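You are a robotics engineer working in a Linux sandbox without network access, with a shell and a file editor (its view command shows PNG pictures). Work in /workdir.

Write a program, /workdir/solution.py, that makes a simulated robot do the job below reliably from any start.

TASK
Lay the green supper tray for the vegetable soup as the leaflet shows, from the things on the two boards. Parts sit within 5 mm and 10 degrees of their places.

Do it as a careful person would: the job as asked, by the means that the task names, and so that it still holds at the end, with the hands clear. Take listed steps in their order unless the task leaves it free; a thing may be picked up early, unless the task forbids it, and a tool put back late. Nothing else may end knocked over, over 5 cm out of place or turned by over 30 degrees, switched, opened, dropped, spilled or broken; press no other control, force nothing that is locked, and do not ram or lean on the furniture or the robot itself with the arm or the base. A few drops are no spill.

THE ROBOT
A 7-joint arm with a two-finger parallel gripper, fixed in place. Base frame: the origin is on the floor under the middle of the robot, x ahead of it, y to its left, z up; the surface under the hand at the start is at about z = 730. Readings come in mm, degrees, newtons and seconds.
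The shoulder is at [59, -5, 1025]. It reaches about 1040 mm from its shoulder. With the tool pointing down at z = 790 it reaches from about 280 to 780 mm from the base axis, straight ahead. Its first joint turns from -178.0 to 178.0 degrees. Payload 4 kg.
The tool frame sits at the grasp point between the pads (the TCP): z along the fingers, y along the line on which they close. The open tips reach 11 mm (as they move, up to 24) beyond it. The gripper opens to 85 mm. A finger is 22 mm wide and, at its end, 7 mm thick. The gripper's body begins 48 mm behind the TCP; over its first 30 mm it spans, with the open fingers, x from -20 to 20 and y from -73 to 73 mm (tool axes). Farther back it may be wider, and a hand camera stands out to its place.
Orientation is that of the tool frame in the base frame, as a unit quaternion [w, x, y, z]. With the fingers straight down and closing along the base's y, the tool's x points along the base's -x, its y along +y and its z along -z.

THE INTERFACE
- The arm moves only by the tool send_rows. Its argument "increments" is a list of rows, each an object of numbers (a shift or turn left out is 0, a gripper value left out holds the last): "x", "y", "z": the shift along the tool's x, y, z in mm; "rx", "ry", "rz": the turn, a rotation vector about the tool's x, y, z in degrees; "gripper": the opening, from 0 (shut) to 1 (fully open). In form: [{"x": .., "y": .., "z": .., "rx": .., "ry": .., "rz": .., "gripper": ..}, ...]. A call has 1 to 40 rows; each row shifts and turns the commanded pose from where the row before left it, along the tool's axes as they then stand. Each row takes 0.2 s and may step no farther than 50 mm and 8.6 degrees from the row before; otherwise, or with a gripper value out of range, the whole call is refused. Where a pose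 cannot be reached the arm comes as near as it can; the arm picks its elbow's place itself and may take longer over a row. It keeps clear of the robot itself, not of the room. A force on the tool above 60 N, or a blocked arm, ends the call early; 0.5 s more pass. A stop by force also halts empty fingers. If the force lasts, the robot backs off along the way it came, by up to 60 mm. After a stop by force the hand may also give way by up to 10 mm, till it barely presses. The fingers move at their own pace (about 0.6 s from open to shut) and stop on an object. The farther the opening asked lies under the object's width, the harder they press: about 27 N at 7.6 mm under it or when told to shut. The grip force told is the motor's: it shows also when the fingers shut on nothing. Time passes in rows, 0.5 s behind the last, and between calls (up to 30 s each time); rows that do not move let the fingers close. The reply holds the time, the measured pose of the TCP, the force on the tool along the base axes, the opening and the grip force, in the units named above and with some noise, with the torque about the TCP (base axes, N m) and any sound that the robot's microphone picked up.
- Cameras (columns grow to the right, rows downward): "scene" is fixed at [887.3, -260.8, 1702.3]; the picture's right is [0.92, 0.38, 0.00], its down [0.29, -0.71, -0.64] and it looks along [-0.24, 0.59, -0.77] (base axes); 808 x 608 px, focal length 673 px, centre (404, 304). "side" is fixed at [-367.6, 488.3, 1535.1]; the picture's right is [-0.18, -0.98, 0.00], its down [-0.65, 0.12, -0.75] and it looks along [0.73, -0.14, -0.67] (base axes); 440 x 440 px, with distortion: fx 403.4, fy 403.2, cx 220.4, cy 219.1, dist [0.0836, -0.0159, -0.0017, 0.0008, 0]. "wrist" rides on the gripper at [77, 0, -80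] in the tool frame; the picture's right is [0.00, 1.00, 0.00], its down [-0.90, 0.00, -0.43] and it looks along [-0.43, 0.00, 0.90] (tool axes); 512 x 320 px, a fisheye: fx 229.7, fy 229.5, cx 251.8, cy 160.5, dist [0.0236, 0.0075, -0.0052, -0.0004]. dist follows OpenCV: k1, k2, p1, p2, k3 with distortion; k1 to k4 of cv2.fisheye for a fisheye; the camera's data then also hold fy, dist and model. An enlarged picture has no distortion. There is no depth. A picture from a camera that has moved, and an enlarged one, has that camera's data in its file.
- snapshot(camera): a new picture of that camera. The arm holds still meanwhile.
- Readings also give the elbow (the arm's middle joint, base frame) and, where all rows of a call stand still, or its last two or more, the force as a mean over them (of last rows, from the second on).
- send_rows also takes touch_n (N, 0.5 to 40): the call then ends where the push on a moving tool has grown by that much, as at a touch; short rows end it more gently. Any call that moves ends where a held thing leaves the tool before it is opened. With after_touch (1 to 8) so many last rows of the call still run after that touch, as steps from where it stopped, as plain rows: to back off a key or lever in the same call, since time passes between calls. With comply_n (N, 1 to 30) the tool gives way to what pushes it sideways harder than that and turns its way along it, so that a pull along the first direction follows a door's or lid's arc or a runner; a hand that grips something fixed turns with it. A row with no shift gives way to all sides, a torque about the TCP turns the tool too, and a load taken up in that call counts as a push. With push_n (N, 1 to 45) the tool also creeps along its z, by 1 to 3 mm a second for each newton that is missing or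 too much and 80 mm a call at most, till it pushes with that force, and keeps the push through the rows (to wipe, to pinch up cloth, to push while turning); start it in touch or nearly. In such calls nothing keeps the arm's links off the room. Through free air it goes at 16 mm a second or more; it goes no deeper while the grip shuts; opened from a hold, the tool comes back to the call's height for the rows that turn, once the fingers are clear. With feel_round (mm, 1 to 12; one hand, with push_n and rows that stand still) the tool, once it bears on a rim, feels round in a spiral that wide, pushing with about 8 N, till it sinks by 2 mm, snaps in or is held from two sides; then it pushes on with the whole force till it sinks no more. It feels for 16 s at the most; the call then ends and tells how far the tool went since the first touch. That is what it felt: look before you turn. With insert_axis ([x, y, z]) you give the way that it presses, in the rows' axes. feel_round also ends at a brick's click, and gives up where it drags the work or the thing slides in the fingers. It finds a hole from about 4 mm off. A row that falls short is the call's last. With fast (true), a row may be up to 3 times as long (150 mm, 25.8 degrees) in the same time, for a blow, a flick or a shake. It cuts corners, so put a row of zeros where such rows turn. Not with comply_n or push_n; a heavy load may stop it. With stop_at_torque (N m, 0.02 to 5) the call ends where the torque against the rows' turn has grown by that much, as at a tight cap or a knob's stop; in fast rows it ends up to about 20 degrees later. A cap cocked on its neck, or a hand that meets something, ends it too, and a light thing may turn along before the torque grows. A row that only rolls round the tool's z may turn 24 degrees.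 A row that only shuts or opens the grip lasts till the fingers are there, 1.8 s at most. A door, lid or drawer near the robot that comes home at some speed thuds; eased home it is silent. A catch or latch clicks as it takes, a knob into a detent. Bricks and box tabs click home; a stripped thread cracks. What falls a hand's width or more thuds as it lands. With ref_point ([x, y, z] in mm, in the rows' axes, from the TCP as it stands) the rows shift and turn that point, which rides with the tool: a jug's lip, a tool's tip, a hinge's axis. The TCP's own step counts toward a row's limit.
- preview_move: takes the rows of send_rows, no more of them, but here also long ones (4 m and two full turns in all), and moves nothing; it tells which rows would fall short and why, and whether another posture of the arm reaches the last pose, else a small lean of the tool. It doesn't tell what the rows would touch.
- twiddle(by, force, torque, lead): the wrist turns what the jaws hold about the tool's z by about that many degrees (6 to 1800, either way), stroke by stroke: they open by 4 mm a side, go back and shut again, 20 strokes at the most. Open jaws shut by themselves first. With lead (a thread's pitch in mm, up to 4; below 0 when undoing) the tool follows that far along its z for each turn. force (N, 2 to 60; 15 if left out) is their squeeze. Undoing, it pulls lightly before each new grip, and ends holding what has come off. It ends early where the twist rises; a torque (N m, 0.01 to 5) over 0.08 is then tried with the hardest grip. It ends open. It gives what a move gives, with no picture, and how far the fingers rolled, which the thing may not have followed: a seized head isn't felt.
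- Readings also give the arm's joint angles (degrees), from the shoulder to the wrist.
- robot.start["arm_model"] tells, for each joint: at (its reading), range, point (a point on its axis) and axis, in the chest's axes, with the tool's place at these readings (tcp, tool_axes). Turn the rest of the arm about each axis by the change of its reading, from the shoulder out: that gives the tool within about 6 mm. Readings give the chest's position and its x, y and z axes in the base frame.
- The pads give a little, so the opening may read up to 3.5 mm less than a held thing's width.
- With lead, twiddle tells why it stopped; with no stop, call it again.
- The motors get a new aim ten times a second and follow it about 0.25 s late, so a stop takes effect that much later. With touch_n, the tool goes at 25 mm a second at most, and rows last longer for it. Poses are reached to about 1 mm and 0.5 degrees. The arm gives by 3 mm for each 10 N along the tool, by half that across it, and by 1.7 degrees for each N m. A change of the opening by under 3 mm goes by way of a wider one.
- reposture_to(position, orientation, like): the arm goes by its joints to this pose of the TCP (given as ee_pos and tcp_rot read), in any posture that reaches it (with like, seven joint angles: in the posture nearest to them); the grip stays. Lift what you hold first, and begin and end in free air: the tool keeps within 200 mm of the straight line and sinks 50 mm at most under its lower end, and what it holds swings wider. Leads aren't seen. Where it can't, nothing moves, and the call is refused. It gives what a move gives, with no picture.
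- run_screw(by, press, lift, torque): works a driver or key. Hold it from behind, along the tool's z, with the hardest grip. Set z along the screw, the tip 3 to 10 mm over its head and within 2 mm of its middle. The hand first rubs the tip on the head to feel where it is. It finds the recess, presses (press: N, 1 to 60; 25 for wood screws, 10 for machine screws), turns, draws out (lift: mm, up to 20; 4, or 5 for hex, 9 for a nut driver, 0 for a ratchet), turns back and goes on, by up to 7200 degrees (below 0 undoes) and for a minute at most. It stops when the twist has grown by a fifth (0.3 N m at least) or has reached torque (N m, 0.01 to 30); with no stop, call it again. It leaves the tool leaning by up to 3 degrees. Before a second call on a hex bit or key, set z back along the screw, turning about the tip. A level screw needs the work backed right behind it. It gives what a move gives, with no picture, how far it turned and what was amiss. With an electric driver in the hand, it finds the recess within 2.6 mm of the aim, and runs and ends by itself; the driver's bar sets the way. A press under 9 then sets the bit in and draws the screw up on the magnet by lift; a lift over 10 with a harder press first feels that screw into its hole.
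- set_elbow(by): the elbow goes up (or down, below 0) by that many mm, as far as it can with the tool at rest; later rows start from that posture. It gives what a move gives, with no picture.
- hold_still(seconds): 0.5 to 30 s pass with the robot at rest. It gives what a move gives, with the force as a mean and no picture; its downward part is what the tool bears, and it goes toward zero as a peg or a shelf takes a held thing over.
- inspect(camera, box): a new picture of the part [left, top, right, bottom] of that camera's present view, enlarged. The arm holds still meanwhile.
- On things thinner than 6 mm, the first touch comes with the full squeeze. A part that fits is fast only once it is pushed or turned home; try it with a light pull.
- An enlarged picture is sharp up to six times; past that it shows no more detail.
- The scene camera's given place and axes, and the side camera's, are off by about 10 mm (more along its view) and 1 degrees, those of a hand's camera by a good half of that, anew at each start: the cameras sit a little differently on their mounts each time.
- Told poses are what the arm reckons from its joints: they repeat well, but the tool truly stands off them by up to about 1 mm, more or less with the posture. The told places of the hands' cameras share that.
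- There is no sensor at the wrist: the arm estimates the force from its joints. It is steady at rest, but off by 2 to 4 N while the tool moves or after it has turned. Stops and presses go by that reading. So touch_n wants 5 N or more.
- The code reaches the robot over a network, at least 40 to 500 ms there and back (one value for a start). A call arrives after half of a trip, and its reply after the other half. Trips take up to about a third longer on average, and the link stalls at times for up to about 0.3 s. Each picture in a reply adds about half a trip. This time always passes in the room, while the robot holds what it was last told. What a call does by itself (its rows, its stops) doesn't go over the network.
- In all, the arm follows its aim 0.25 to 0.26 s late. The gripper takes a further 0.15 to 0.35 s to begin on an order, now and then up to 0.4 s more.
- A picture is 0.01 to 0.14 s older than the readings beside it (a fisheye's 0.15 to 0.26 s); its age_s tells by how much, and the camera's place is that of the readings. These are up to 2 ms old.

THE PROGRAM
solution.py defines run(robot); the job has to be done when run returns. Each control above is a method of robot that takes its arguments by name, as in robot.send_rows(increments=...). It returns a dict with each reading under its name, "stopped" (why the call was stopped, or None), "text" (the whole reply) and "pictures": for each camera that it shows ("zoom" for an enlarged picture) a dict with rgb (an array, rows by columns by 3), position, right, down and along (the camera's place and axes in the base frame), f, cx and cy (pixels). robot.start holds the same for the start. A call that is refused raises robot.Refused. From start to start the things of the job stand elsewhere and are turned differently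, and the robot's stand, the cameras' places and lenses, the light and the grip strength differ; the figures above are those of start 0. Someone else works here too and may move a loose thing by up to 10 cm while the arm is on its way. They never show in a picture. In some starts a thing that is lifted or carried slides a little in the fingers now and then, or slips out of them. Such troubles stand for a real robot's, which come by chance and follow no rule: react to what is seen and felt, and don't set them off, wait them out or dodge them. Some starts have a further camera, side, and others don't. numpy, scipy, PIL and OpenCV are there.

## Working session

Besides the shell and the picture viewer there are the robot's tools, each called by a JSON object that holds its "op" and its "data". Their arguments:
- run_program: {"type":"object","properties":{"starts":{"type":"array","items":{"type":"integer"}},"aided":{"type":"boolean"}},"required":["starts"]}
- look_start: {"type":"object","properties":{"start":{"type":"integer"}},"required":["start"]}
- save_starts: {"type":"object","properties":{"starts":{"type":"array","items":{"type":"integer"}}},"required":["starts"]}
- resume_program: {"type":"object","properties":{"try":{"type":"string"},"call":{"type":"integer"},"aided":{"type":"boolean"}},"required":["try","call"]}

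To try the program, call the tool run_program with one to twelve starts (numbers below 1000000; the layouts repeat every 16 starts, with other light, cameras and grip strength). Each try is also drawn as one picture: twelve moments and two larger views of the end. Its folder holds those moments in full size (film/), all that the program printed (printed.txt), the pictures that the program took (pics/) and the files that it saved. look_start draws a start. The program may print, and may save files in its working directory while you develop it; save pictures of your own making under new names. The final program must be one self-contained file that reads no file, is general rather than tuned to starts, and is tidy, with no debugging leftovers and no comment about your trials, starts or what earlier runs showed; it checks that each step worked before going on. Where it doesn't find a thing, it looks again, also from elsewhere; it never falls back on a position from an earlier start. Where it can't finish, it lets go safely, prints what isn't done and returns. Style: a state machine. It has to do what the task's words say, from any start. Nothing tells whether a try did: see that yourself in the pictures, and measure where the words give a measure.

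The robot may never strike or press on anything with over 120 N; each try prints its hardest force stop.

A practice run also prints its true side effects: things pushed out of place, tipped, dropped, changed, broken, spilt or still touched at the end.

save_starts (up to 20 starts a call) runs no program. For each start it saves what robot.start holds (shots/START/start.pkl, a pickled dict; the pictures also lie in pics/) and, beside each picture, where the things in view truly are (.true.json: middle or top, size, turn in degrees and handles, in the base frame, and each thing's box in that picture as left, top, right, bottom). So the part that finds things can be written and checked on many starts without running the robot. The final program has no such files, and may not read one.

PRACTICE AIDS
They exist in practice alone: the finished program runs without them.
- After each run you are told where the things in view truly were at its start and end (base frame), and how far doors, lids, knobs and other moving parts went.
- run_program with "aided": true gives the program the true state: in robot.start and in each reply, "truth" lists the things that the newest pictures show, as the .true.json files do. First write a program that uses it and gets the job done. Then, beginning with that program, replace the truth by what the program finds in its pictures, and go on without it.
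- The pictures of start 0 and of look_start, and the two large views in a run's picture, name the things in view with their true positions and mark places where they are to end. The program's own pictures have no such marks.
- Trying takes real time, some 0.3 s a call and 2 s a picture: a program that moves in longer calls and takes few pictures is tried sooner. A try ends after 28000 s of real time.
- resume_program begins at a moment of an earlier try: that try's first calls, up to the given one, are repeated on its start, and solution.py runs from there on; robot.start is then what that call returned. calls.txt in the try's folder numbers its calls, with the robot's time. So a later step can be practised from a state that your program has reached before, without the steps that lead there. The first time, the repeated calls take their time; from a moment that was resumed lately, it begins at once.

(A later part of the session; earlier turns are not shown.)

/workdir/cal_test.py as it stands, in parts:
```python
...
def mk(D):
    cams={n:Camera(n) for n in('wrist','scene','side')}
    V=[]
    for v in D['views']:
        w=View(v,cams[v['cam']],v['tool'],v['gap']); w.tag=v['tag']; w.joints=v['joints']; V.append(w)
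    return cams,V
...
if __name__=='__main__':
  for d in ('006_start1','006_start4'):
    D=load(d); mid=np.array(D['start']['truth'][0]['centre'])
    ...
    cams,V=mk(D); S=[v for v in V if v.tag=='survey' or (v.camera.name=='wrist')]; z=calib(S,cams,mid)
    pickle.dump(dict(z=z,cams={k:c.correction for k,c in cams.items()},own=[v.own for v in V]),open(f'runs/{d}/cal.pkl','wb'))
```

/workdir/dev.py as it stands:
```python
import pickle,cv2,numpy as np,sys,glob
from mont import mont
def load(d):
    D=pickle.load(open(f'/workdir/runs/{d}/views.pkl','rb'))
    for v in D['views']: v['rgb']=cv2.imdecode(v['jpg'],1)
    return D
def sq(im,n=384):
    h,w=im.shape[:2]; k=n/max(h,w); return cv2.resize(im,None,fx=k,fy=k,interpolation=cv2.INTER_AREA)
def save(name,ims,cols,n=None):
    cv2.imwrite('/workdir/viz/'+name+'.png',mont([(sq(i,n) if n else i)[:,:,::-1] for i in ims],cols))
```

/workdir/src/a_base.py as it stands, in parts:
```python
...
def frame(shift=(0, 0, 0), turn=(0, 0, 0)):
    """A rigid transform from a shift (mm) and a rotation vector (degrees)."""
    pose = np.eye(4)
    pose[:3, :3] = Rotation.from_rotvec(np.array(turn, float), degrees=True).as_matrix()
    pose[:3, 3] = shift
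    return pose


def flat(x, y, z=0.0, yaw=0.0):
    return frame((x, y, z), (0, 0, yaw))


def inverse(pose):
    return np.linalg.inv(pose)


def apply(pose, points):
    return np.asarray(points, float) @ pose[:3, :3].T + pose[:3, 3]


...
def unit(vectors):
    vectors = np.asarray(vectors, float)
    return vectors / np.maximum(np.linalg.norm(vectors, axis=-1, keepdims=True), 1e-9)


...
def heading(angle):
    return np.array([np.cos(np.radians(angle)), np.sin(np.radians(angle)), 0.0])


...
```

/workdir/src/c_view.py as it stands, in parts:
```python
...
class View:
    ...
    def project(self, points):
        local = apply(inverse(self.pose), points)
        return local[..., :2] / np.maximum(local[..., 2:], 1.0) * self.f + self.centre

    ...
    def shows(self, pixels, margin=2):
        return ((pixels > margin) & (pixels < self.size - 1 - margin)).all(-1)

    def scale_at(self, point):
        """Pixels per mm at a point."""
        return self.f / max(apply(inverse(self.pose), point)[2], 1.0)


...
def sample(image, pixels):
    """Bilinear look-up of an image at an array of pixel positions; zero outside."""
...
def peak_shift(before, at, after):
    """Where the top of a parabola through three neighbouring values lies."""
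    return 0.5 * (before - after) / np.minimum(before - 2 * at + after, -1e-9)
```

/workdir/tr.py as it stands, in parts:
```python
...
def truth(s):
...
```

View /workdir/viz/a.png

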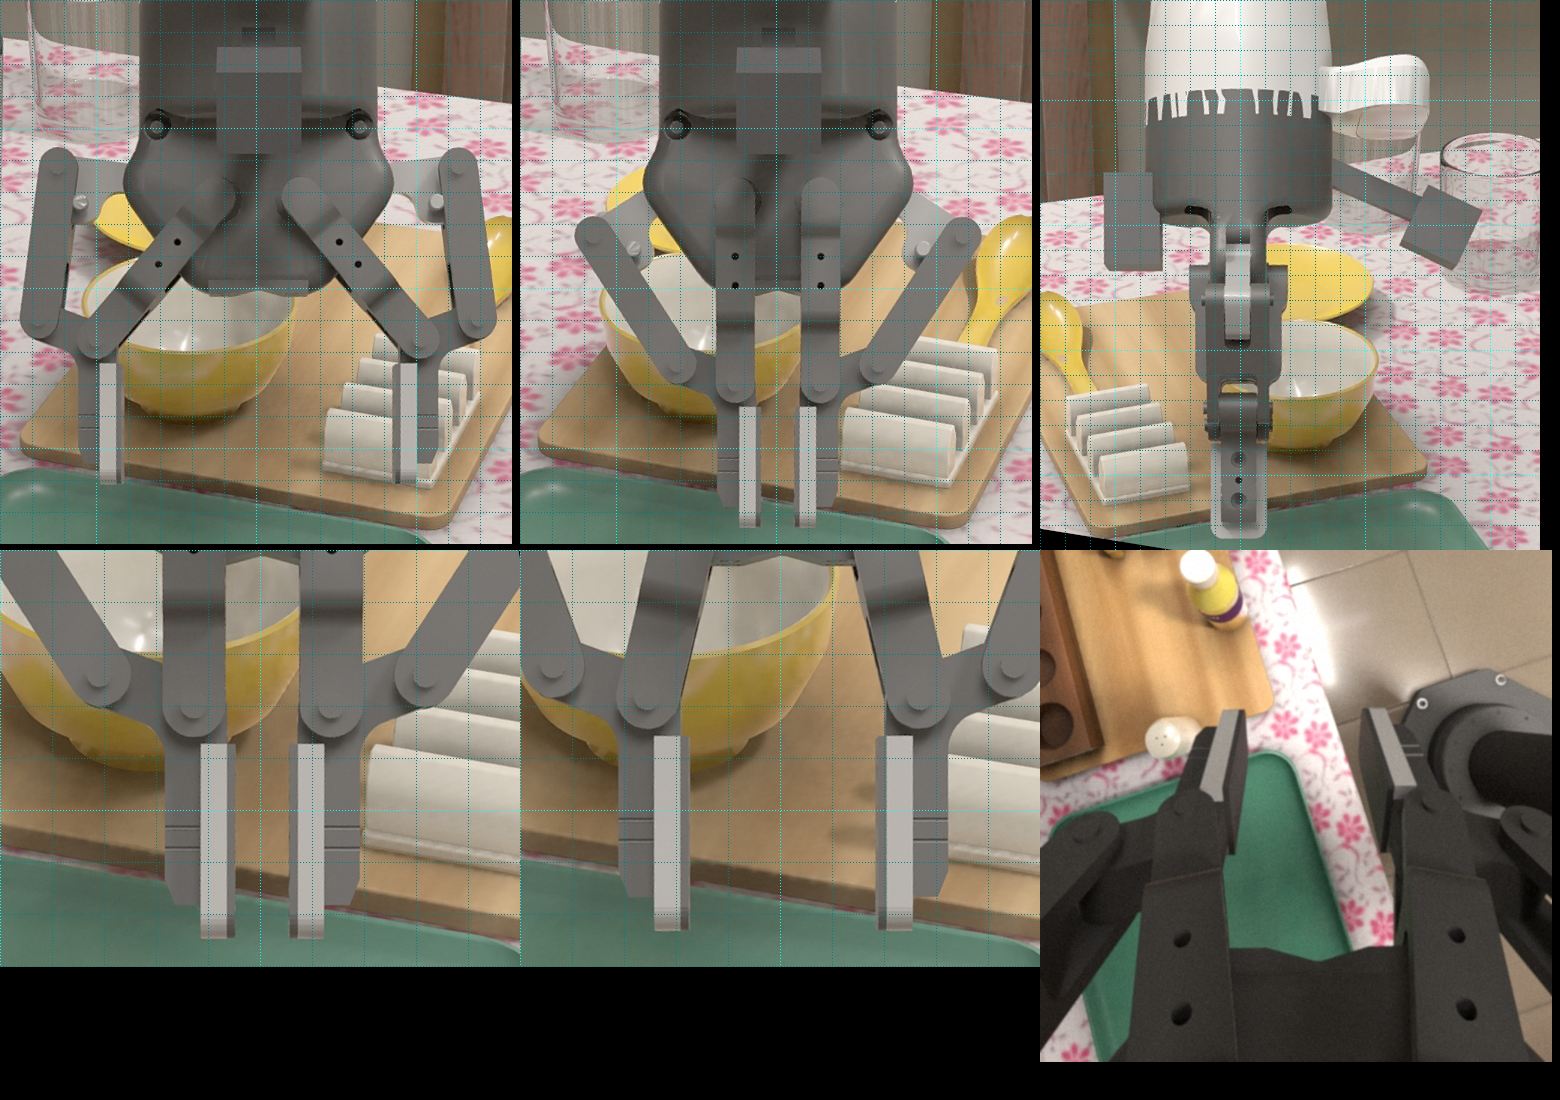

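```bash
cd /workdir
cat > src/b_shape.py <<'E'
# ---------------------------------------------------------------- solids


class Solid:
    """A triangle mesh whose faces carry colour names, with any further visible lines (marks) on it."""

    def __init__(self, *pieces, marks=()):
        offsets = np.cumsum([0] + [len(piece[0]) for piece in pieces])
        self.vertices = np.concatenate([piece[0] for piece in pieces] + list(marks))
        self.faces = np.concatenate([piece[1] + offset for piece, offset in zip(pieces, offsets)])
        self.paint = np.concatenate([piece[2] for piece in pieces])
        corners = self.vertices[self.faces]
        spans = np.cross(corners[:, 1] - corners[:, 0], corners[:, 2] - corners[:, 0])
        self.normals, self.areas, self.middles = unit(spans), np.linalg.norm(spans, axis=1) / 2, corners.mean(1)
        halves = self.faces[:, [0, 1, 1, 2, 2, 0]].reshape(-1, 2)
        order = np.lexsort(np.sort(halves, axis=1).T)
        self.edges, self.sides = halves[order[::2]], (order // 3).reshape(-1, 2)
        left, right = self.sides.T
        self.border = self.paint[left] != self.paint[right]
        self.crease = (self.normals[left] * self.normals[right]).sum(1) < 0.75
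        starts = offsets[-1] + np.cumsum([0] + [len(mark) for mark in marks])
        self.marks = np.array([(start + i, start + (i + 1) % len(mark)) for start, mark in zip(starts, marks)
                               for i in range(len(mark))], int).reshape(-1, 2)
        self.low, self.high = self.vertices.min(0), self.vertices.max(0)
        self.centre = (self.low + self.high) / 2
        self.radius = np.linalg.norm(self.vertices - self.centre, axis=1).max()

    def surface(self, count):
        """Evenly spread points on the surface, and the face that each lies on."""
        steps = np.arange(count) + 0.5
        faces = np.searchsorted(np.cumsum(self.areas), steps / count * self.areas.sum())
        across, along = np.sqrt(steps * 0.7549 % 1)[:, None], (steps * 0.5698 % 1)[:, None]
        a, b, c = self.vertices[self.faces[faces]].transpose(1, 0, 2)
        return a + across * (b - a + along * (c - b)), faces


def loft(loops, paint, pose=np.eye(4)):
    """A closed skin over loops of equal length; paint names one colour, or one for each cap and band."""
    loops = np.array(loops, float)
    count, length = loops.shape[:2]
    paint = [paint] * (count + 1) if isinstance(paint, str) else paint
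    vertices = np.concatenate([loops.reshape(-1, 3), loops[[0, -1]].mean(1)])
    here = np.arange(length)
    there, last = (here + 1) % length, (count - 1) * length
    bands = [np.c_[there, here, np.full(length, count * length)]]
    for start in range(0, last, length):
        bands.append(start + np.r_[np.c_[here, there, there + length], np.c_[here, there + length, here + length]])
    bands.append(np.c_[last + here, last + there, np.full(length, count * length + 1)])
    faces = np.concatenate(bands)
    if np.linalg.det(vertices[faces]).sum() < 0:
        faces = faces[:, ::-1]
    return apply(pose, vertices), faces, np.repeat(paint, [len(band) for band in bands])


def circle(radius, z=0.0, count=36):
    angles = np.linspace(0, 2 * np.pi, count, endpoint=False)
    return np.c_[radius * np.cos(angles), radius * np.sin(angles), np.full(count, z)]


def lathe(profile, paint, count=36):
    return loft([circle(radius, z, count) for radius, z in profile], paint)


def rounded(length, width, corner, z):
    return [(x * (length / 2 - corner), y * (width / 2 - corner), z) + corner * heading(90 * quarter + angle)
            for quarter, (x, y) in enumerate([(1, 1), (-1, 1), (-1, -1), (1, -1)]) for angle in range(0, 91, 18)]


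def box(low, high, paint, pose=np.eye(4)):
    (x0, y0, z0), (x1, y1, z1) = low, high
    return loft([[(x0, y0, z), (x1, y0, z), (x1, y1, z), (x0, y1, z)] for z in (z0, z1)], paint, pose)


def bar(start, end, half_x, half_y):
    """A box round a line: its frame and its half sizes."""
    start, end = np.array(start, float), np.array(end, float)
    along = unit(end - start)
    side = unit(np.cross(along, [1.0, 1e-3, 0.0]))
    pose = np.eye(4)
    pose[:3] = np.array([np.cross(side, along), side, along, (start + end) / 2]).T
    return pose, np.array([half_x, half_y, np.linalg.norm(end - start) / 2])


def boxes_solid(boxes):
    return Solid(*[box(-half, half, "black", pose) for pose, half in boxes])


# ---------------------------------------------------------------- the hand

FULL_GAP = 85.0


def tip_reach(gap):
    """How far the finger tips stand beyond the TCP."""
    return np.sqrt(57.5 ** 2 - (gap / 2 - 5.7) ** 2) - 33.0


def hand_boxes(gap):
    """The hand as boxes in the tool frame; the two pads come first."""
    tip, face = tip_reach(gap), gap / 2
    swing = np.radians(46.0 * (1 - gap / FULL_GAP))
    knuckle_y, knuckle_z = 30.6 + 31.8 * np.cos(swing - 0.13), -83.5 + 31.8 * np.sin(swing - 0.13)
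    finger = [((face + 3.3, tip - 37.5), (face + 3.3, tip), 11.0, 3.3),
              ((face + 10.0, tip - 45.0), (face + 10.0, tip - 6.3), 7.5, 3.5),
              ((13.0, -78.0), (face + 7.6, tip - 39.0), 19.5, 6.0),
              ((face + 8.0, tip - 43.0), (face + 30.0, tip - 50.0), 13.5, 5.5),
              ((knuckle_y, knuckle_z - 5.0), (face + 25.0, tip - 47.0), 13.5, 6.0),
              ((30.0, -84.0), (knuckle_y, knuckle_z), 6.0, 9.0)]
    boxes = [bar((0, side * a[0], a[1]), (0, side * b[0], b[1]), half_x, half_y)
             for a, b, half_x, half_y in finger for side in (1, -1)]
    return boxes + [bar((0, 0, -68), (0, 0, -48), 15, 27), bar((0, 0, -100), (0, 0, -68), 15, 41),
                    bar((0, 0, -200), (0, 0, -98), 37, 37), bar((0, 0, -350), (0, 0, -200), 46, 46),
                    bar((-43, 0, -121), (-43, 0, -82), 12, 13), bar((86, 0, -110.5), (74.5, 0, -87), 12, 13),
                    bar((53, 0, -124), (53, 0, -104), 18, 5), bar((56, 0, -168), (56, 0, -135), 21, 46)]


def box_distances(boxes, points):
    """For each box, the least distance of any of the points from it; negative inside."""
    distances = []
    for pose, half in boxes:
        beyond = np.abs((points - pose[:3, 3]) @ pose[:3, :3]) - half
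        outside = np.linalg.norm(np.maximum(beyond, 0), axis=1)
        distances.append((outside + np.minimum(beyond.max(1), 0)).min(initial=1e3))
    return np.array(distances)


E
cat > src/d_fit0.py <<'E'
def hidden(points, view, bodies):
    """Which points the bodies (solid, pose) hide from a view."""
    to_camera = inverse(view.pose)
    local = apply(to_camera, points)
    depth = np.maximum(local[:, 2], 1.0)
    rays = (local / depth[:, None]).astype(np.float32)
    covered = local[:, 2] < 5
    for solid, pose in bodies:
        placed = to_camera @ pose
        centre = apply(placed, solid.centre)
        near = (np.linalg.norm(np.cross(unit(rays), centre), axis=1) < solid.radius) & ~covered
        if not near.any():
            continue
        facing = ((apply(inverse(placed), (0, 0, 0)) - solid.middles) * solid.normals).sum(1) > 1e-3
        a, b, c = apply(placed, solid.vertices)[solid.faces[facing]].transpose(1, 0, 2)
        walls = np.array([np.cross(b, c), np.cross(c, a), np.cross(a, b)])
        walls = (walls / (walls[0] * a).sum(1)[:, None]).astype(np.float32)
        shares = rays[near] @ walls.transpose(0, 2, 1)
        covered[near] = ((shares.min(0) > 0) & (shares.sum(0) * (depth[near, None] - 2.5) > 1)).any(1)
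    return covered


def contour(solid, pose, view, bodies, count):
    """Points on the solid's visible outline and inner edges."""
    eye = apply(inverse(pose), view.eye)
    front = (((eye - solid.middles) * solid.normals).sum(1) > 0)[solid.sides]
    outline = front[:, 0] != front[:, 1]
    chosen = np.flatnonzero(outline | (front.all(1) & (solid.crease | solid.border)))
    edges = np.where(front[chosen, :1], solid.edges[chosen], solid.edges[chosen, ::-1])
    face = np.where(front[chosen, 0], *solid.sides[chosen].T)
    weight = np.r_[np.where(outline[chosen] | solid.border[chosen], 1.0, 0.5), np.ones(len(solid.marks))]
    edges = np.r_[edges, solid.marks]
    ends = view.project(apply(pose, solid.vertices))[edges]
    lengths = np.linalg.norm(ends[:, 1] - ends[:, 0], axis=1) + 1e-6
    total = np.cumsum(lengths)
    spots = (np.arange(count) + 0.5) / count * total[-1]
    which = np.searchsorted(total, spots)
    share = (1 - (total[which] - spots) / lengths[which])[:, None]
    points = solid.vertices[edges[which, 0]] * (1 - share) + solid.vertices[edges[which, 1]] * share
    along = unit(ends[which, 1] - ends[which, 0])
    normals = np.c_[-along[:, 1], along[:, 0]]
    world = apply(pose, points)
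    keep = view.shows(view.project(world))
    keep[keep] = ~hidden(world[keep], view, [(solid, pose)] + bodies)
    return points[keep], normals[keep], weight[which][keep], edges[which][keep], share[keep]


def edge_strength(view, pixels, normals, offsets):
    """How strongly the colour changes across each normal, at offsets (pixels) along it."""
    if not hasattr(view,'slopes'):
        logs = np.log(cv2.GaussianBlur(view.rgb.astype(np.float32), (0, 0), 1.0) + 15)
        tones = logs + 1.5 * (logs - logs.mean(2, keepdims=True))
        view.slopes=[cv2.Sobel(tones, -1, *way, ksize=3)/8 for way in ((1, 0), (0, 1))]
    tangents = normals[:, ::-1] * (1, -1)
    spots = pixels[:, None, None] + offsets[:, None, None] * normals[:, None, None] + np.array([-2.5, 0, 2.5])[:, None] * tangents[:, None, None]
    across = sum(sample(slope, spots).mean(2) * normals[:, k, None, None] for k, slope in enumerate(view.slopes))
    return np.linalg.norm(across, axis=2)
E
cat > shapefit.py <<'E'
from cal_test import *
exec(open('src/b_shape.py').read()); exec(open('src/d_fit0.py').read())
import tr as TR
def dataset(d,s):
    D=load(d); cams,V=mk(D); C=pickle.load(open(f'runs/{d}/cal.pkl','rb'))
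    for k in cams: cams[k].correction=C['cams'][k]
    for v,o in zip(V,C['own']): v.own=o
    return V,TR.truth(s),C['z']
def arm_bodies(v):
    return [(boxes_solid(hand_boxes(v.gap)[:-3] if v.camera.name=='wrist' else hand_boxes(v.gap)),v.tool)]
def draw(v,solid,pose,bodies=None,col=(0,255,255),n=500):
    im=v.rgb.copy(); P=contour(solid,pose,v,arm_bodies(v) if bodies is None else bodies,n)[0]
    for p in v.project(apply(pose,P)): cv2.circle(im,(int(round(p[0]*4)),int(round(p[1]*4))),4,col,-1,cv2.LINE_AA,2)
    return im
def shapefit(make,p0,psig,inst,sigs=(2,1.2,.8,.5,.35,.3,.3),posesig=(3,3,.3,.3,.3,3)):
    """inst: list of [pose,views]"""
    p0=np.array(p0,float); n=len(p0); x=np.r_[p0,np.zeros(6*len(inst))]; x0=x.copy(); prior=np.r_[np.broadcast_to(psig,n),np.tile(posesig,len(inst))]
    P=lambda x,i: inst[i][0]@frame(x[n+6*i:n+6*i+3],x[n+6*i+3:n+6*i+6])
    for sg in sigs:
        S=make(x[:n]); obs=[]
        for i,(_,views) in enumerate(inst):
            for v in views:
                pts,nr,w,e,sh=contour(S,P(x,i),v,arm_bodies(v),500)
                if len(pts)<10: continue
                px=v.project(apply(P(x,i),pts)); k=v.scale_at(P(x,i)[:3,3]); L=int(3*sg*k)+3; off=np.arange(-L,L+1.)
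                g=edge_strength(v,px,nr,off); pk=(g[:,1:-1]>g[:,:-2])&(g[:,1:-1]>=g[:,2:]); pos=off[1:-1]+peak_shift(g[:,:-2],g[:,1:-1],g[:,2:])
                sc=pk*g[:,1:-1]**2/(g[:,1:-1]**2+.04**2)*np.exp(-.5*np.minimum((pos/max(sg*k,1))**2,50)); j=sc.argmax(1); r=np.arange(len(j))
                obs.append((i,v,e,sh,nr,px+pos[r,j][:,None]*nr,w*sc[r,j],k))
        def res(x):
            Vx=make(x[:n]).vertices
            return np.concatenate([((v.project(apply(P(x,i),Vx[e[:,0]]*(1-sh)+Vx[e[:,1]]*sh))-t)*nr).sum(1)/k for i,v,e,sh,nr,t,w,k in obs])
        w=np.concatenate([o[6] for o in obs])/.5**2/5
        for it in range(2):
            r=res(x); J=np.array([(res(x+1e-2*e)-r)/1e-2 for e in np.eye(len(x))]).T
            H=J.T@(J*w[:,None])+np.diag(1/prior**2); x=x-np.linalg.solve(H,J.T@(w*r)+(x-x0)/prior**2)
    print('params',np.round(x[:n],1).tolist(),'\n  sd',np.round(np.sqrt(np.diag(np.linalg.inv(H)))[:n],1).tolist(),'\n  poses',np.round(x[n:].reshape(-1,6),1).tolist(),'support',round(w.mean()*1.25,2))
    return x[:n],[P(x,i) for i in range(len(inst))]
DS=[dataset('006_start1',1),dataset('006_start4',4)]
def instances(name,tags=None,zoff=0,yawoff=0):
    out=[]
    for V,T,z in DS:
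        t=T[name]; foot=9 if t['centre'][2]-t['size'][2]/2>735 or 'spoon' in name else 0
        out.append([flat(*t['centre'][:2],z+foot+zoff,t['yaw']+yawoff),[v for v in V if v.tag in (tags or [name])]])
    return out
def show(name,make,p,poses,inst,pick=None,n=400,cols=4):
    ims=[draw(v,make(p),P) for P,(_,vs) in zip(poses,inst) for v in vs]
    return [ims[i] for i in pick] if pick else ims
E
cat > sf1.py <<'E'
from shapefit import *
ims=[]
def go(name,make,p,sig,pick,**kw):
    print(name); I=instances(name); p,P=shapefit(make,p,sig,I,**kw); ims.extend(show(name,make,p,P,I,pick)); return p
pot=lambda p: Solid(lathe([(p[0]-p[1],0),(p[0],p[1]),(p[2],p[3]),(p[4],p[5]),(p[4]*.6,p[6]-(p[6]-p[5])*.36),(.5,p[6])],'white'))
go('salt pot',pot,[15.2,1,15.5,46,12.5,57,61],[1,.5,1,5,2,2,1],[1,5]); go('pepper pot',pot,[15.2,1,15.5,46,12.5,57,61],[1,.5,1,5,2,2,1],[1,4])
cru=lambda p: Solid(lathe([(p[0]-1,0),(p[0],1),(p[0],p[1]),(p[0],p[2]),(p[0],p[3]),(p[4],p[5]),(p[4],p[6]),(p[7],p[6]),(p[7],p[8]-1),(p[7]-1,p[8])],['a','a','a','b','a','a','a','c','c','c','c']))
go('almond oil cruet',cru,[18,32,60,74,9,94,102,11,116],[1,5,5,5,2,5,3,2,1],[2,4],sigs=(3,2,2,1.2,.8,.5,.3,.3)); go('olive oil cruet',cru,[18,32,60,74,9,94,102,11,116],[1,5,5,5,2,5,3,2,1],[3,4],sigs=(3,2,2,1.2,.8,.5,.3,.3))
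blk=lambda p: Solid(box((-p[0],-p[1],0),(p[0],p[1],p[2]),'b'),marks=[circle(r,p[2])+[x,0,0] for x,r in((-p[3],p[4]),(-p[5],p[6]),(p[5],p[6]),(p[3],p[4]))])
go('cruet block',blk,[100,27,26,73,19.5,24,17],1,[0,4])
tray=lambda p: Solid(loft([rounded(2*(p[0]-i),2*(p[1]-i),p[2]-i,z) for i,z in [(p[3],0),(0,p[4]),(p[5],p[6]),(p[7],p[6]),(p[8],3.4)]],'g'))
go('green supper tray',tray,[160,107.5,24,6,14.5,1,16,3,9],[1,1,3,2,1,.5,.5,2,3],[0,1])
save('a',ims,4,450)
E
python3 sf1.py
```

```text
salt pot
params [15.5, 1.5, 15.6, 49.1, 12.6, 57.6, 61.0] 
  sd [0.1, 0.2, 0.0, 0.4, 0.0, 0.2, 1.0] 
  poses [[-0.6, -1.3, -0.1, -0.1, -0.1, -0.5], [-0.1, -0.4, 0.4, -0.1, -0.2, 1.1]] support 0.57
pepper pot
params [15.0, 0.3, 15.5, 47.3, 12.5, 57.9, 61.0] 
  sd [0.1, 0.2, 0.0, 0.4, 0.0, 0.2, 1.0] 
  poses [[0.2, 0.3, 0.0, -0.4, 0.1, 1.7], [-0.1, -0.3, -0.2, -0.0, -0.2, 0.3]] support 0.55
almond oil cruet
params [18.0, 34.1, 61.4, 71.4, 10.7, 88.8, 101.7, 10.9, 116.2] 
  sd [0.0, 0.1, 0.1, 0.3, 0.1, 0.4, 0.1, 0.0, 0.1] 
  poses [[0.2, 0.5, -0.2, 0.0, -0.0, -0.6], [0.1, -1.0, -0.1, -0.0, -0.1, 0.2]] support 0.63
olive oil cruet
params [18.0, 33.9, 61.6, 69.4, 10.4, 88.1, 101.6, 10.6, 116.2] 
  sd [0.0, 0.1, 0.1, 0.4, 0.1, 0.5, 0.1, 0.0, 0.1] 
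  poses [[0.9, -0.1, -0.2, 0.1, 0.0, -0.6], [-0.2, 1.2, -0.1, 0.0, 0.0, -1.0]] support 0.64
cruet block
params [99.7, 26.8, 25.2, 72.9, 19.1, 23.9, 16.5] 
  sd [0.0, 0.0, 0.1, 0.1, 0.0, 0.1, 0.0] 
  poses [[-0.8, -0.6, 0.3, -0.1, -0.0, -0.3], [-0.4, -0.7, 0.2, -0.2, 0.0, 0.0]] support 0.79
green supper tray
params [159.5, 106.4, 24.3, 5.0, 15.3, 0.0, 15.4, 0.1, 6.7] 
  sd [0.1, 0.1, 0.2, 0.1, 0.1, 0.2, 0.1, 0.1, 0.1] 
  poses [[-0.6, 0.4, -0.8, -0.2, 0.1, 0.4], [-0.3, 0.2, -0.8, -0.3, 0.2, 0.2]] support 0.49
```

View /workdir/viz/a.png

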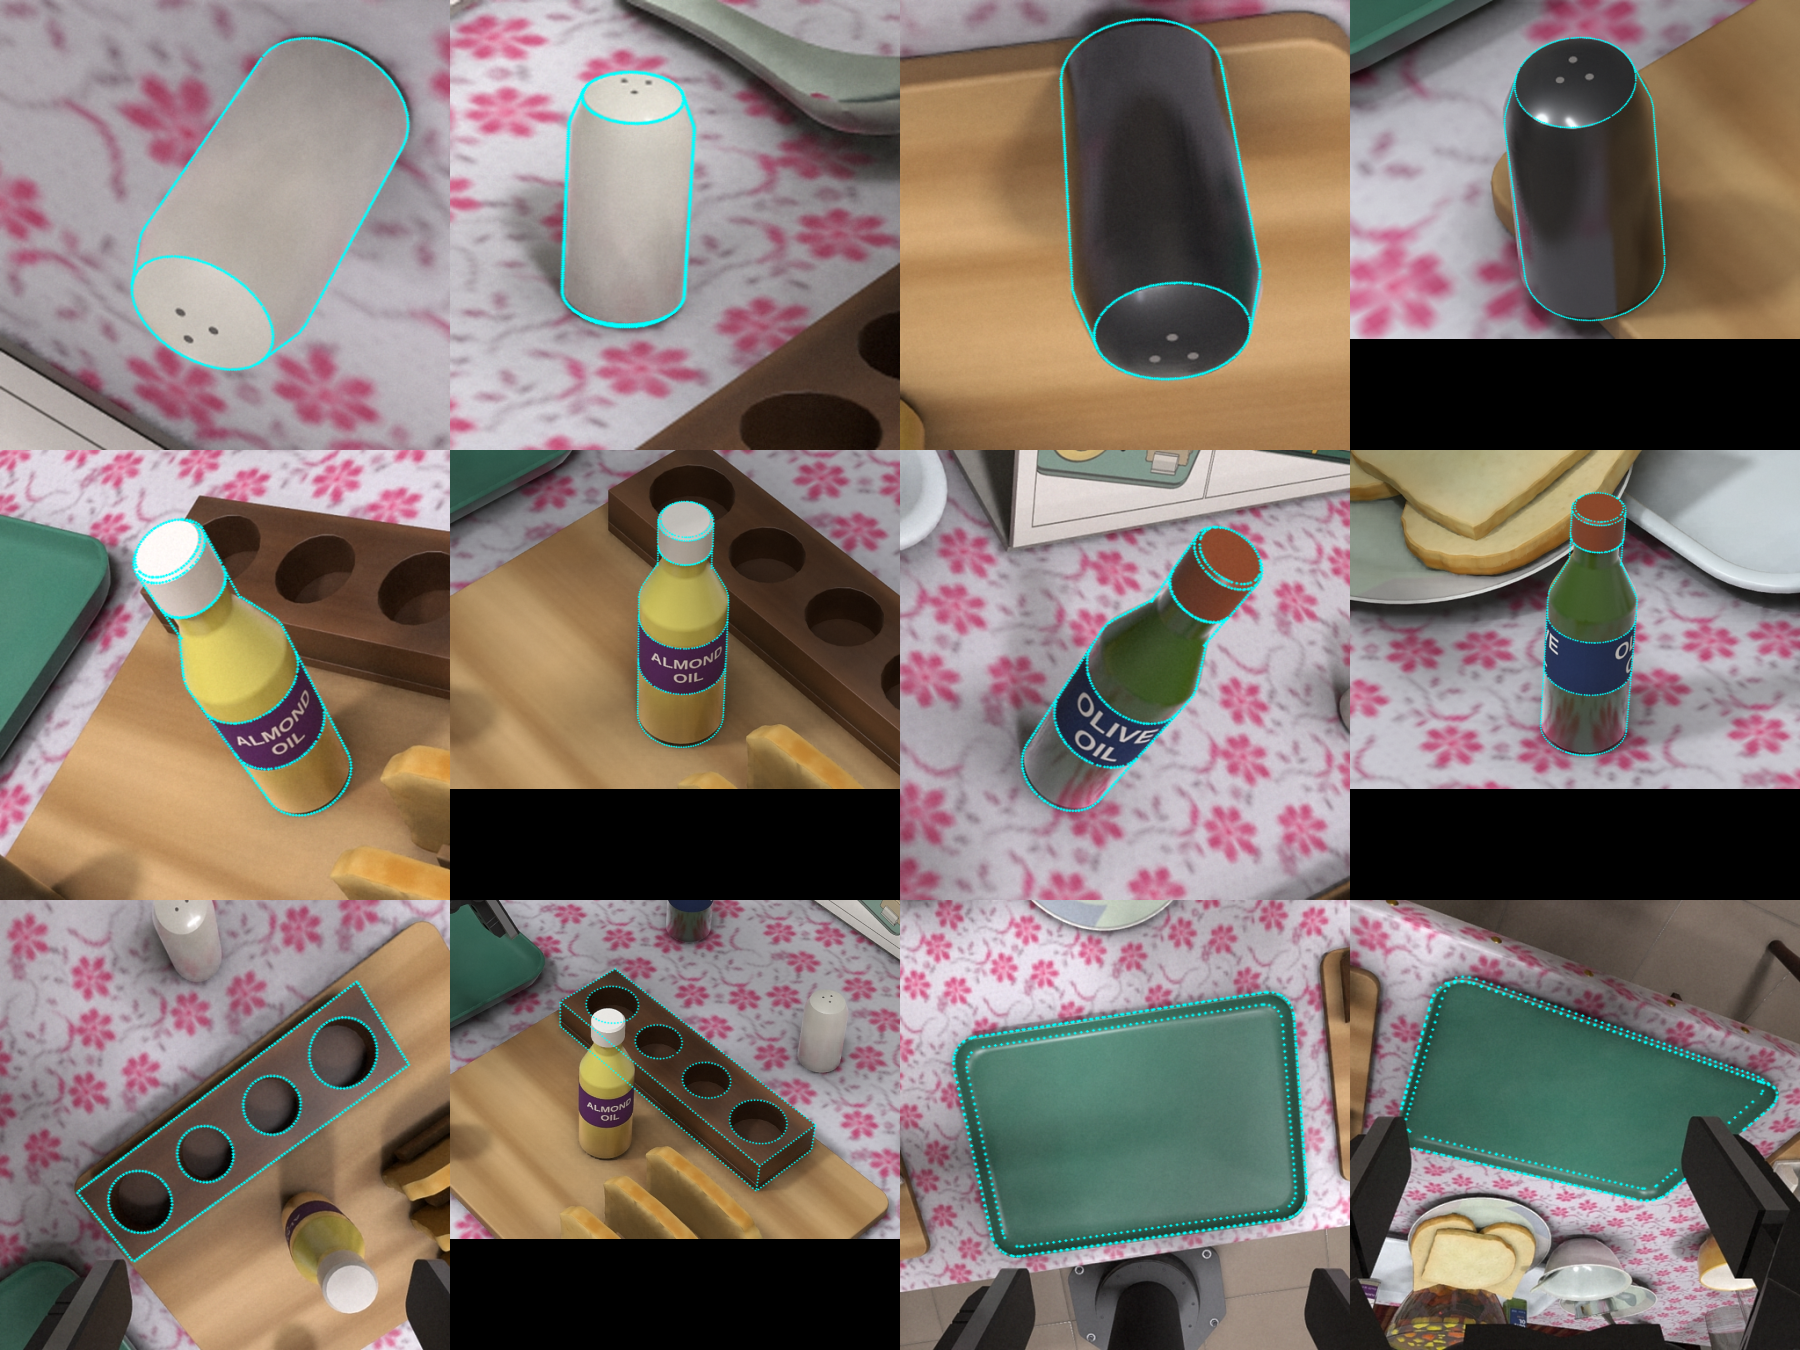

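```bash
cd /workdir; python3 - <<'E'
s=open('src/d_fit0.py').read()
a=s.index("        logs = np.log("); b=s.index("    tangents =")
s=s[:a]+"""        smooth = cv2.GaussianBlur(view.rgb.astype(np.float32), (0, 0), 1.0)
        level = cv2.GaussianBlur(smooth.mean(2), (0, 0), 6.0)[..., None] + 15
        tones = smooth + 1.5 * (smooth - smooth.mean(2, keepdims=True))
        view.slopes=[cv2.Sobel(tones, -1, *way, ksize=3)/(8*level) for way in ((1, 0), (0, 1))]
"""+s[b:]
open('src/d_fit0.py','w').write(s)
E
cat > sf2.py <<'E'
from shapefit import *
ims=[]
def go(name,make,p,sig,pick,I=None,**kw):
    print(name); I=I or instances(name); p,P=shapefit(make,p,sig,I,**kw); ims.extend(show(name,make,p,P,I,pick)); return p,P
sau=lambda p: Solid(lathe([(28,0),(30,2),(48,9),(p[0],p[1]-p[4]),(p[0]-.7,p[1]),(p[0]-1.8,p[1]-.2),(47,12),(p[2],p[3])],'y',60),marks=[circle(p[2],p[3]+.1)])
go('yellow saucer',sau,[61,20,28,5,1.2],[1,1,3,3,.5],[0,4,5],sigs=(3,2,2,1.2,.8,.5,.3,.3))
bowl=lambda p: Solid(lathe([(p[0],0),(p[0],p[1]),(p[2],12),(p[3],20),(p[4],30),(p[5],42),(p[6],p[7]-1),(p[6]-1,p[7]),(p[8],p[7]),(p[5]-3,42),(p[4]-3,30),(p[3]-3,21),(p[2]-3,14),(p[9],8)],['y']*9+['w']*6,60))
go('yellow bowl',bowl,[23,6,35,43,48,51,52,54,49.5,20],[3,2,3,3,3,3,1,1,1,1],[2,4,11],sigs=(3,2,2,1.2,.8,.5,.3,.3))
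def rack(p):
    fins=[loft([[(x,y+a,z) for a,z in [(-p[4],p[2]-1),(p[4],p[2]-1),(p[4],p[5]),(p[6],p[7]),(-p[6],p[7]),(-p[4],p[5])]] for x in (-p[3],p[3])],'w') for y in np.array([-1.5,-.5,.5,1.5])*p[8]]
    return Solid(box((-p[0],-p[1],0),(p[0],p[1],p[2]),'w'),*fins)
go('toast rack',rack,[27,45,5,26,6.2,22,2,31,25.6],[1,1,2,1,1,2,1,1,.5],[1,4])
zs=[0,12,24,34]; xs=[-44,-36,-20,0,20,36,44]
def toast(p):
    o=[(p[i],z) for i,z in enumerate(zs)]+[(p[4],p[5])]+[(x,p[6+i]) for i,x in enumerate(xs[::-1][1:-1])]+[(-p[11],p[12])]+[(-p[13+i],z) for i,z in list(enumerate(zs))[::-1]]
    return Solid(loft([[(x,y,z) for x,z in o] for y in (-p[17],p[17])],'t'))
go('toast half0',toast,[47,47,46,46,45,46,52,56,58,56,52,45,46,47,47,46,46,5.3],[3]*17+[.3],[1,2,5,11],I=instances('toast half0')+instances('toast half2'),posesig=(3,3,.3,2,.5,1))
save('a',ims,4,450)
E
python3 sf2.py
```

```text
yellow saucer
params [61.0, 17.9, 33.9, 3.9, 1.3] 
  sd [0.0, 0.1, 0.1, 0.2, 0.1] 
  poses [[-0.0, -0.5, 0.1, 0.1, 0.1, -1.0], [-0.9, -0.6, 0.1, -0.1, -0.1, -0.2]] support 0.48
yellow bowl
params [25.0, 6.0, 36.1, 42.6, 47.4, 50.4, 52.1, 54.3, 49.0, 20.0] 
  sd [0.3, 2.0, 0.3, 0.2, 0.1, 0.2, 0.0, 0.2, 0.0, 1.0] 
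  poses [[0.5, 0.6, -0.2, 0.3, 0.1, 1.2], [-0.5, -1.0, 0.1, 0.0, -0.0, -0.2]] support 0.45
toast rack
params [26.7, 45.0, 4.6, 25.6, 5.9, 24.4, 2.2, 30.5, 25.5] 
  sd [0.1, 0.1, 0.1, 0.1, 0.1, 0.3, 0.1, 0.1, 0.0] 
  poses [[0.7, 0.0, -0.1, -0.1, 0.1, 0.1], [-0.9, 0.1, 0.1, -0.0, -0.2, 0.3]] support 0.48
toast half0
params [45.8, 44.8, 45.3, 45.3, 47.0, 43.9, 53.8, 55.8, 57.3, 55.9, 54.2, 47.0, 44.8, 45.9, 44.6, 44.8, 45.0, 5.3] 
  sd [0.3, 0.3, 0.3, 0.3, 0.3, 0.2, 0.2, 0.2, 0.1, 0.2, 0.2, 0.3, 0.3, 0.3, 0.4, 0.3, 0.3, 0.0] 
  poses [[0.1, -0.0, -0.1, -0.8, -0.2, -0.1], [-0.6, 0.5, -0.1, 0.1, -0.1, -0.2], [-0.2, 0.6, -0.2, 0.3, 0.2, -0.2], [-0.5, 0.4, 0.2, 0.4, 0.1, -0.1]] support 0.41
```

View /workdir/viz/a.png

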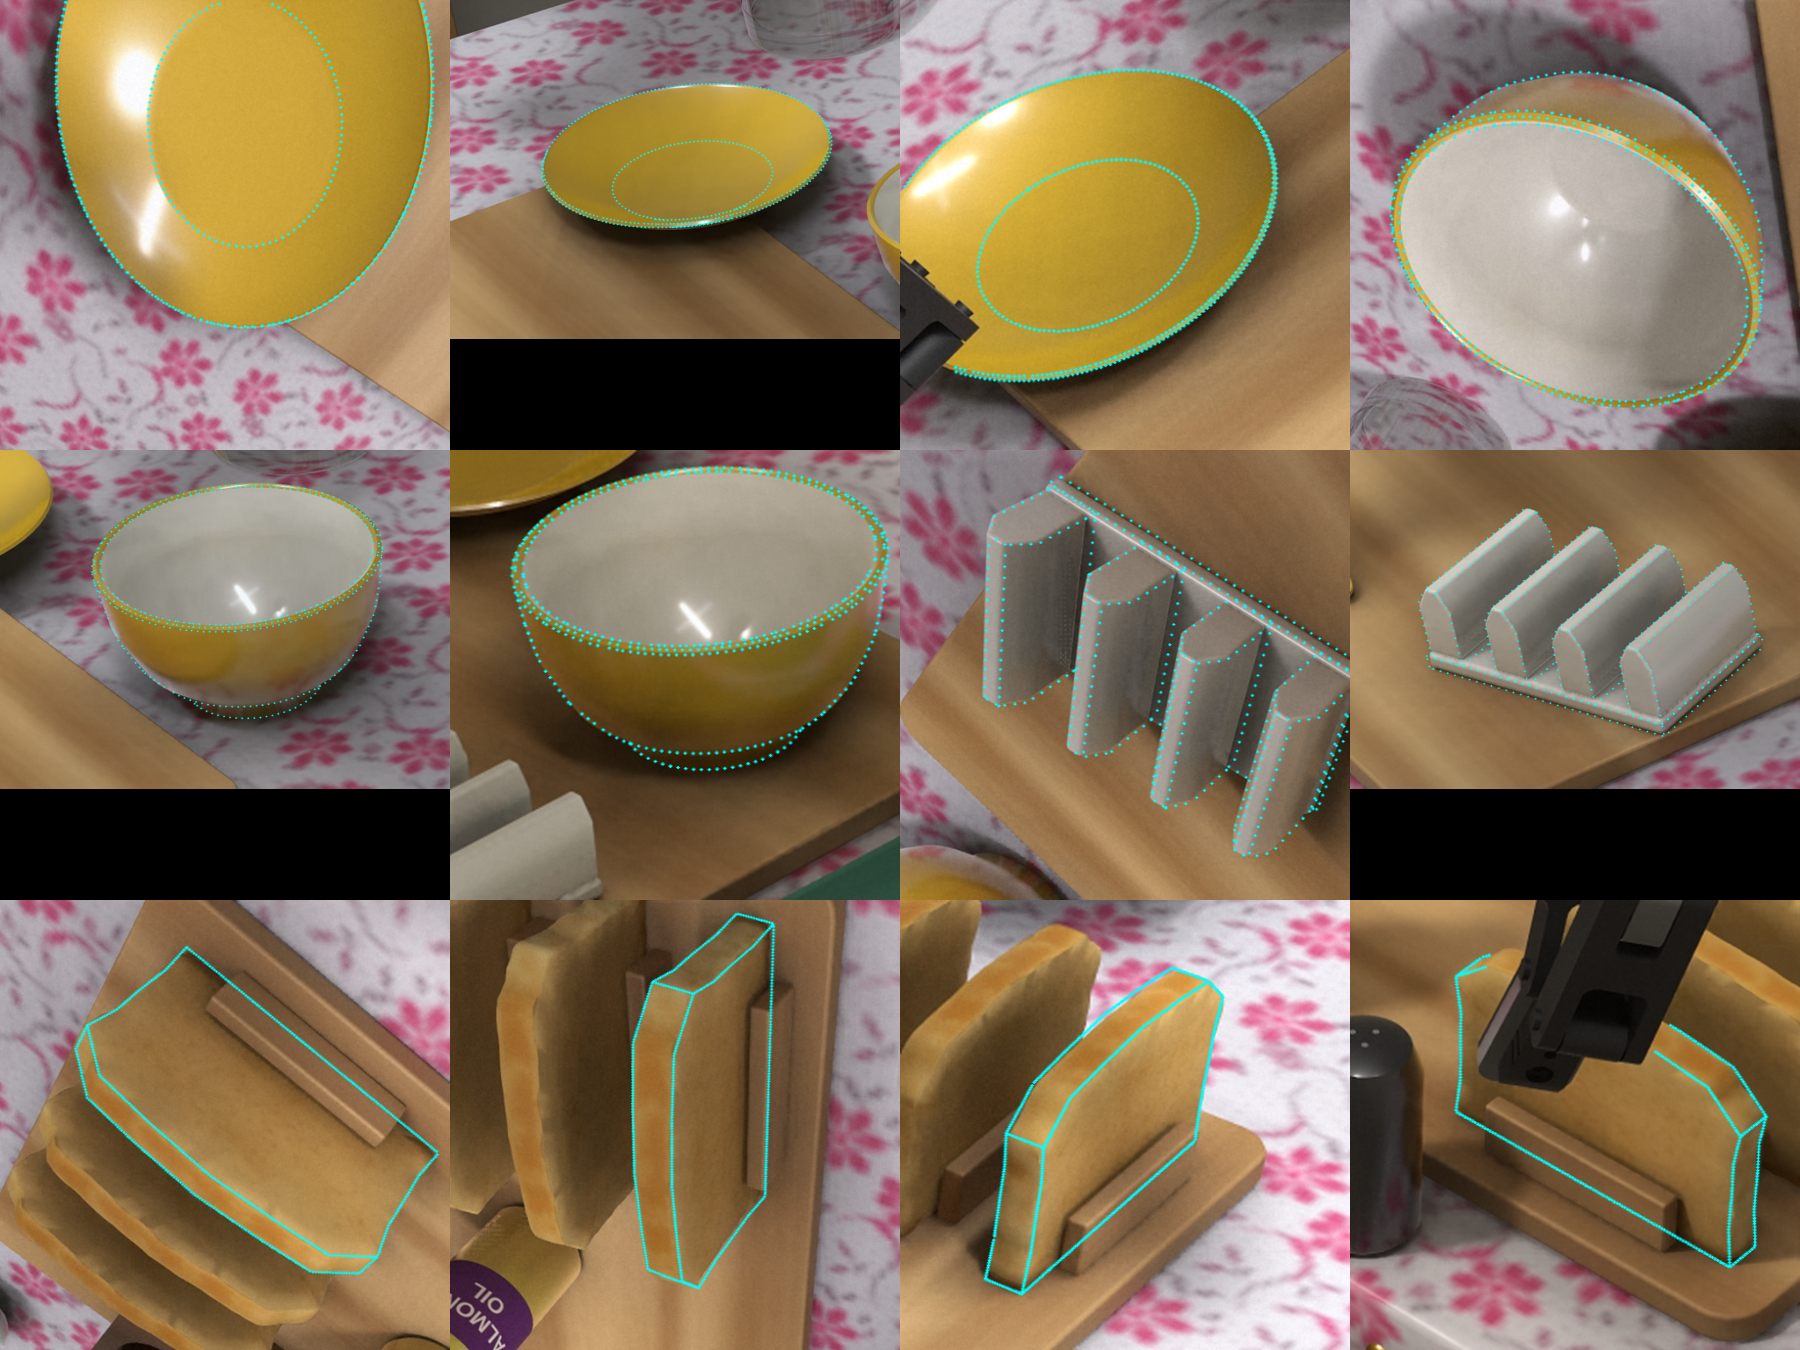

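```bash
cd /workdir; cat > sf3.py <<'E'
from shapefit import *
ims=[]
xs=np.array([-63,-60,-53,-43,-33,-22,-10,2,15,35,55,61,64.])
w0=[3,8,13.5,17,18,17,13,9.5,7,6.5,7,5.5,2]; h0=[26,25,23,20,18,15,13,11,9,7,5,4,4]; k0=[24,18,11,6,3,1,0,1,1,1,0,0,1]
def spoon(p):
    X=xs.copy(); X[:2]+=p[-2]; X[-3:]+=p[-1]; n=len(xs); L=[]
    for x,w,h,k in zip(X,p[:n],p[n:2*n],p[2*n:3*n]):
        L.append([(x,w*np.cos(a),h-(h-k)*np.sin(a)) for a in np.linspace(0,np.pi,7)]+[(x,0,h)])
    return Solid(loft(L,'y'))
I=instances('yellow spoon'); I[0][1]=I[0][1][:5]
for V,i in zip(DS,I): i[1]+=[v for v in V[0] if v.tag=='survey' and v.shows(v.project(i[0][:3,3]))]
p,P=shapefit(spoon,w0+h0+k0+[0,0],[1.5]*13+[5]*13+[2]*13+[3,3],I,sigs=(4,3,3,2,2,1.2,.8,.5,.3,.3),posesig=(.7,.7,.1,.1,.1,.7))
print(np.round(p[:39].reshape(3,13),1)); ims+=show('',spoon,p,P,I,[0,1,2,3,4]); ims+=show('',spoon,p,P[1:],I[1:],[1,4,5])
def board(p):
    ribs=[box((p[3]-p[4],y+s*p[5]-p[6],p[7]-8),(p[3]+p[4],y+s*p[5]+p[6],p[7]),'b') for y in (-85,-49,-13) for s in (-1,1)]
    return Solid(loft([rounded(2*p[0],2*p[1],p[2],z) for z in (0,p[8])],'b'),*ribs)
I=[]
for V,T,z in DS:
    t=T['toast half1']; Pz=flat(*t['centre'][:2],z,t['yaw'])@flat(-78,49); I.append([Pz,[v for v in V if v.tag in('toast half0','toast half2','cruet block','almond oil cruet')]])
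p,P=shapefit(board,[140,107.5,12,78,30,9.5,2.5,25,9],[.5,.5,3,.5,5,1,1,1,.5],I,sigs=(3,2,2,1.2,.8,.5,.3,.3)); ims+=show('',board,p,P,I,[0,12,13,16])
save('a',ims,4,400)
E
python3 sf3.py
```

```text
params [3.3, 8.4, 13.8, 17.8, 18.5, 16.3, 12.3, 9.1, 7.2, 6.8, 6.8, 5.2, 2.5, 25.9, 25.4, 22.7, 18.8, 13.6, 10.8, 7.8, 7.0, 6.9, 6.6, 5.8, 4.5, 3.7, 20.5, 13.7, 8.3, 5.2, 3.2, 1.7, 2.7, 2.7, 2.9, 1.4, 0.8, 3.4, -0.6, 2.1, -0.3] 
  sd [0.3, 0.2, 0.1, 0.1, 0.1, 0.1, 0.1, 0.1, 0.1, 0.0, 0.1, 0.1, 0.2, 0.1, 0.2, 0.2, 0.2, 0.2, 0.2, 0.2, 0.2, 0.1, 0.1, 0.2, 0.2, 0.2, 0.9, 0.4, 0.4, 0.6, 0.5, 0.4, 0.4, 0.4, 0.4, 0.4, 0.4, 0.5, 0.2, 0.2, 0.2] 
  poses [[0.3, 0.3, 0.0, 0.3, -0.0, -0.1], [-0.4, -0.7, -0.0, 0.2, 0.0, 0.2]] support 0.66
[[ 3.3  8.4 13.8 17.8 18.5 16.3 12.3  9.1  7.2  6.8  6.8  5.2  2.5]
 [25.9 25.4 22.7 18.8 13.6 10.8  7.8  7.   6.9  6.6  5.8  4.5  3.7]
 [20.5 13.7  8.3  5.2  3.2  1.7  2.7  2.7  2.9  1.4  0.8  3.4 -0.6]]
params [139.7, 107.3, 12.5, 78.0, 29.9, 9.8, 2.6, 24.8, 8.0] 
  sd [0.1, 0.1, 0.4, 0.1, 0.1, 0.0, 0.0, 0.1, 0.1] 
  poses [[0.1, 0.4, 0.1, 0.0, 0.0, -0.2], [-0.6, -0.7, 0.2, 0.0, 0.0, 0.0]] support 0.28
```

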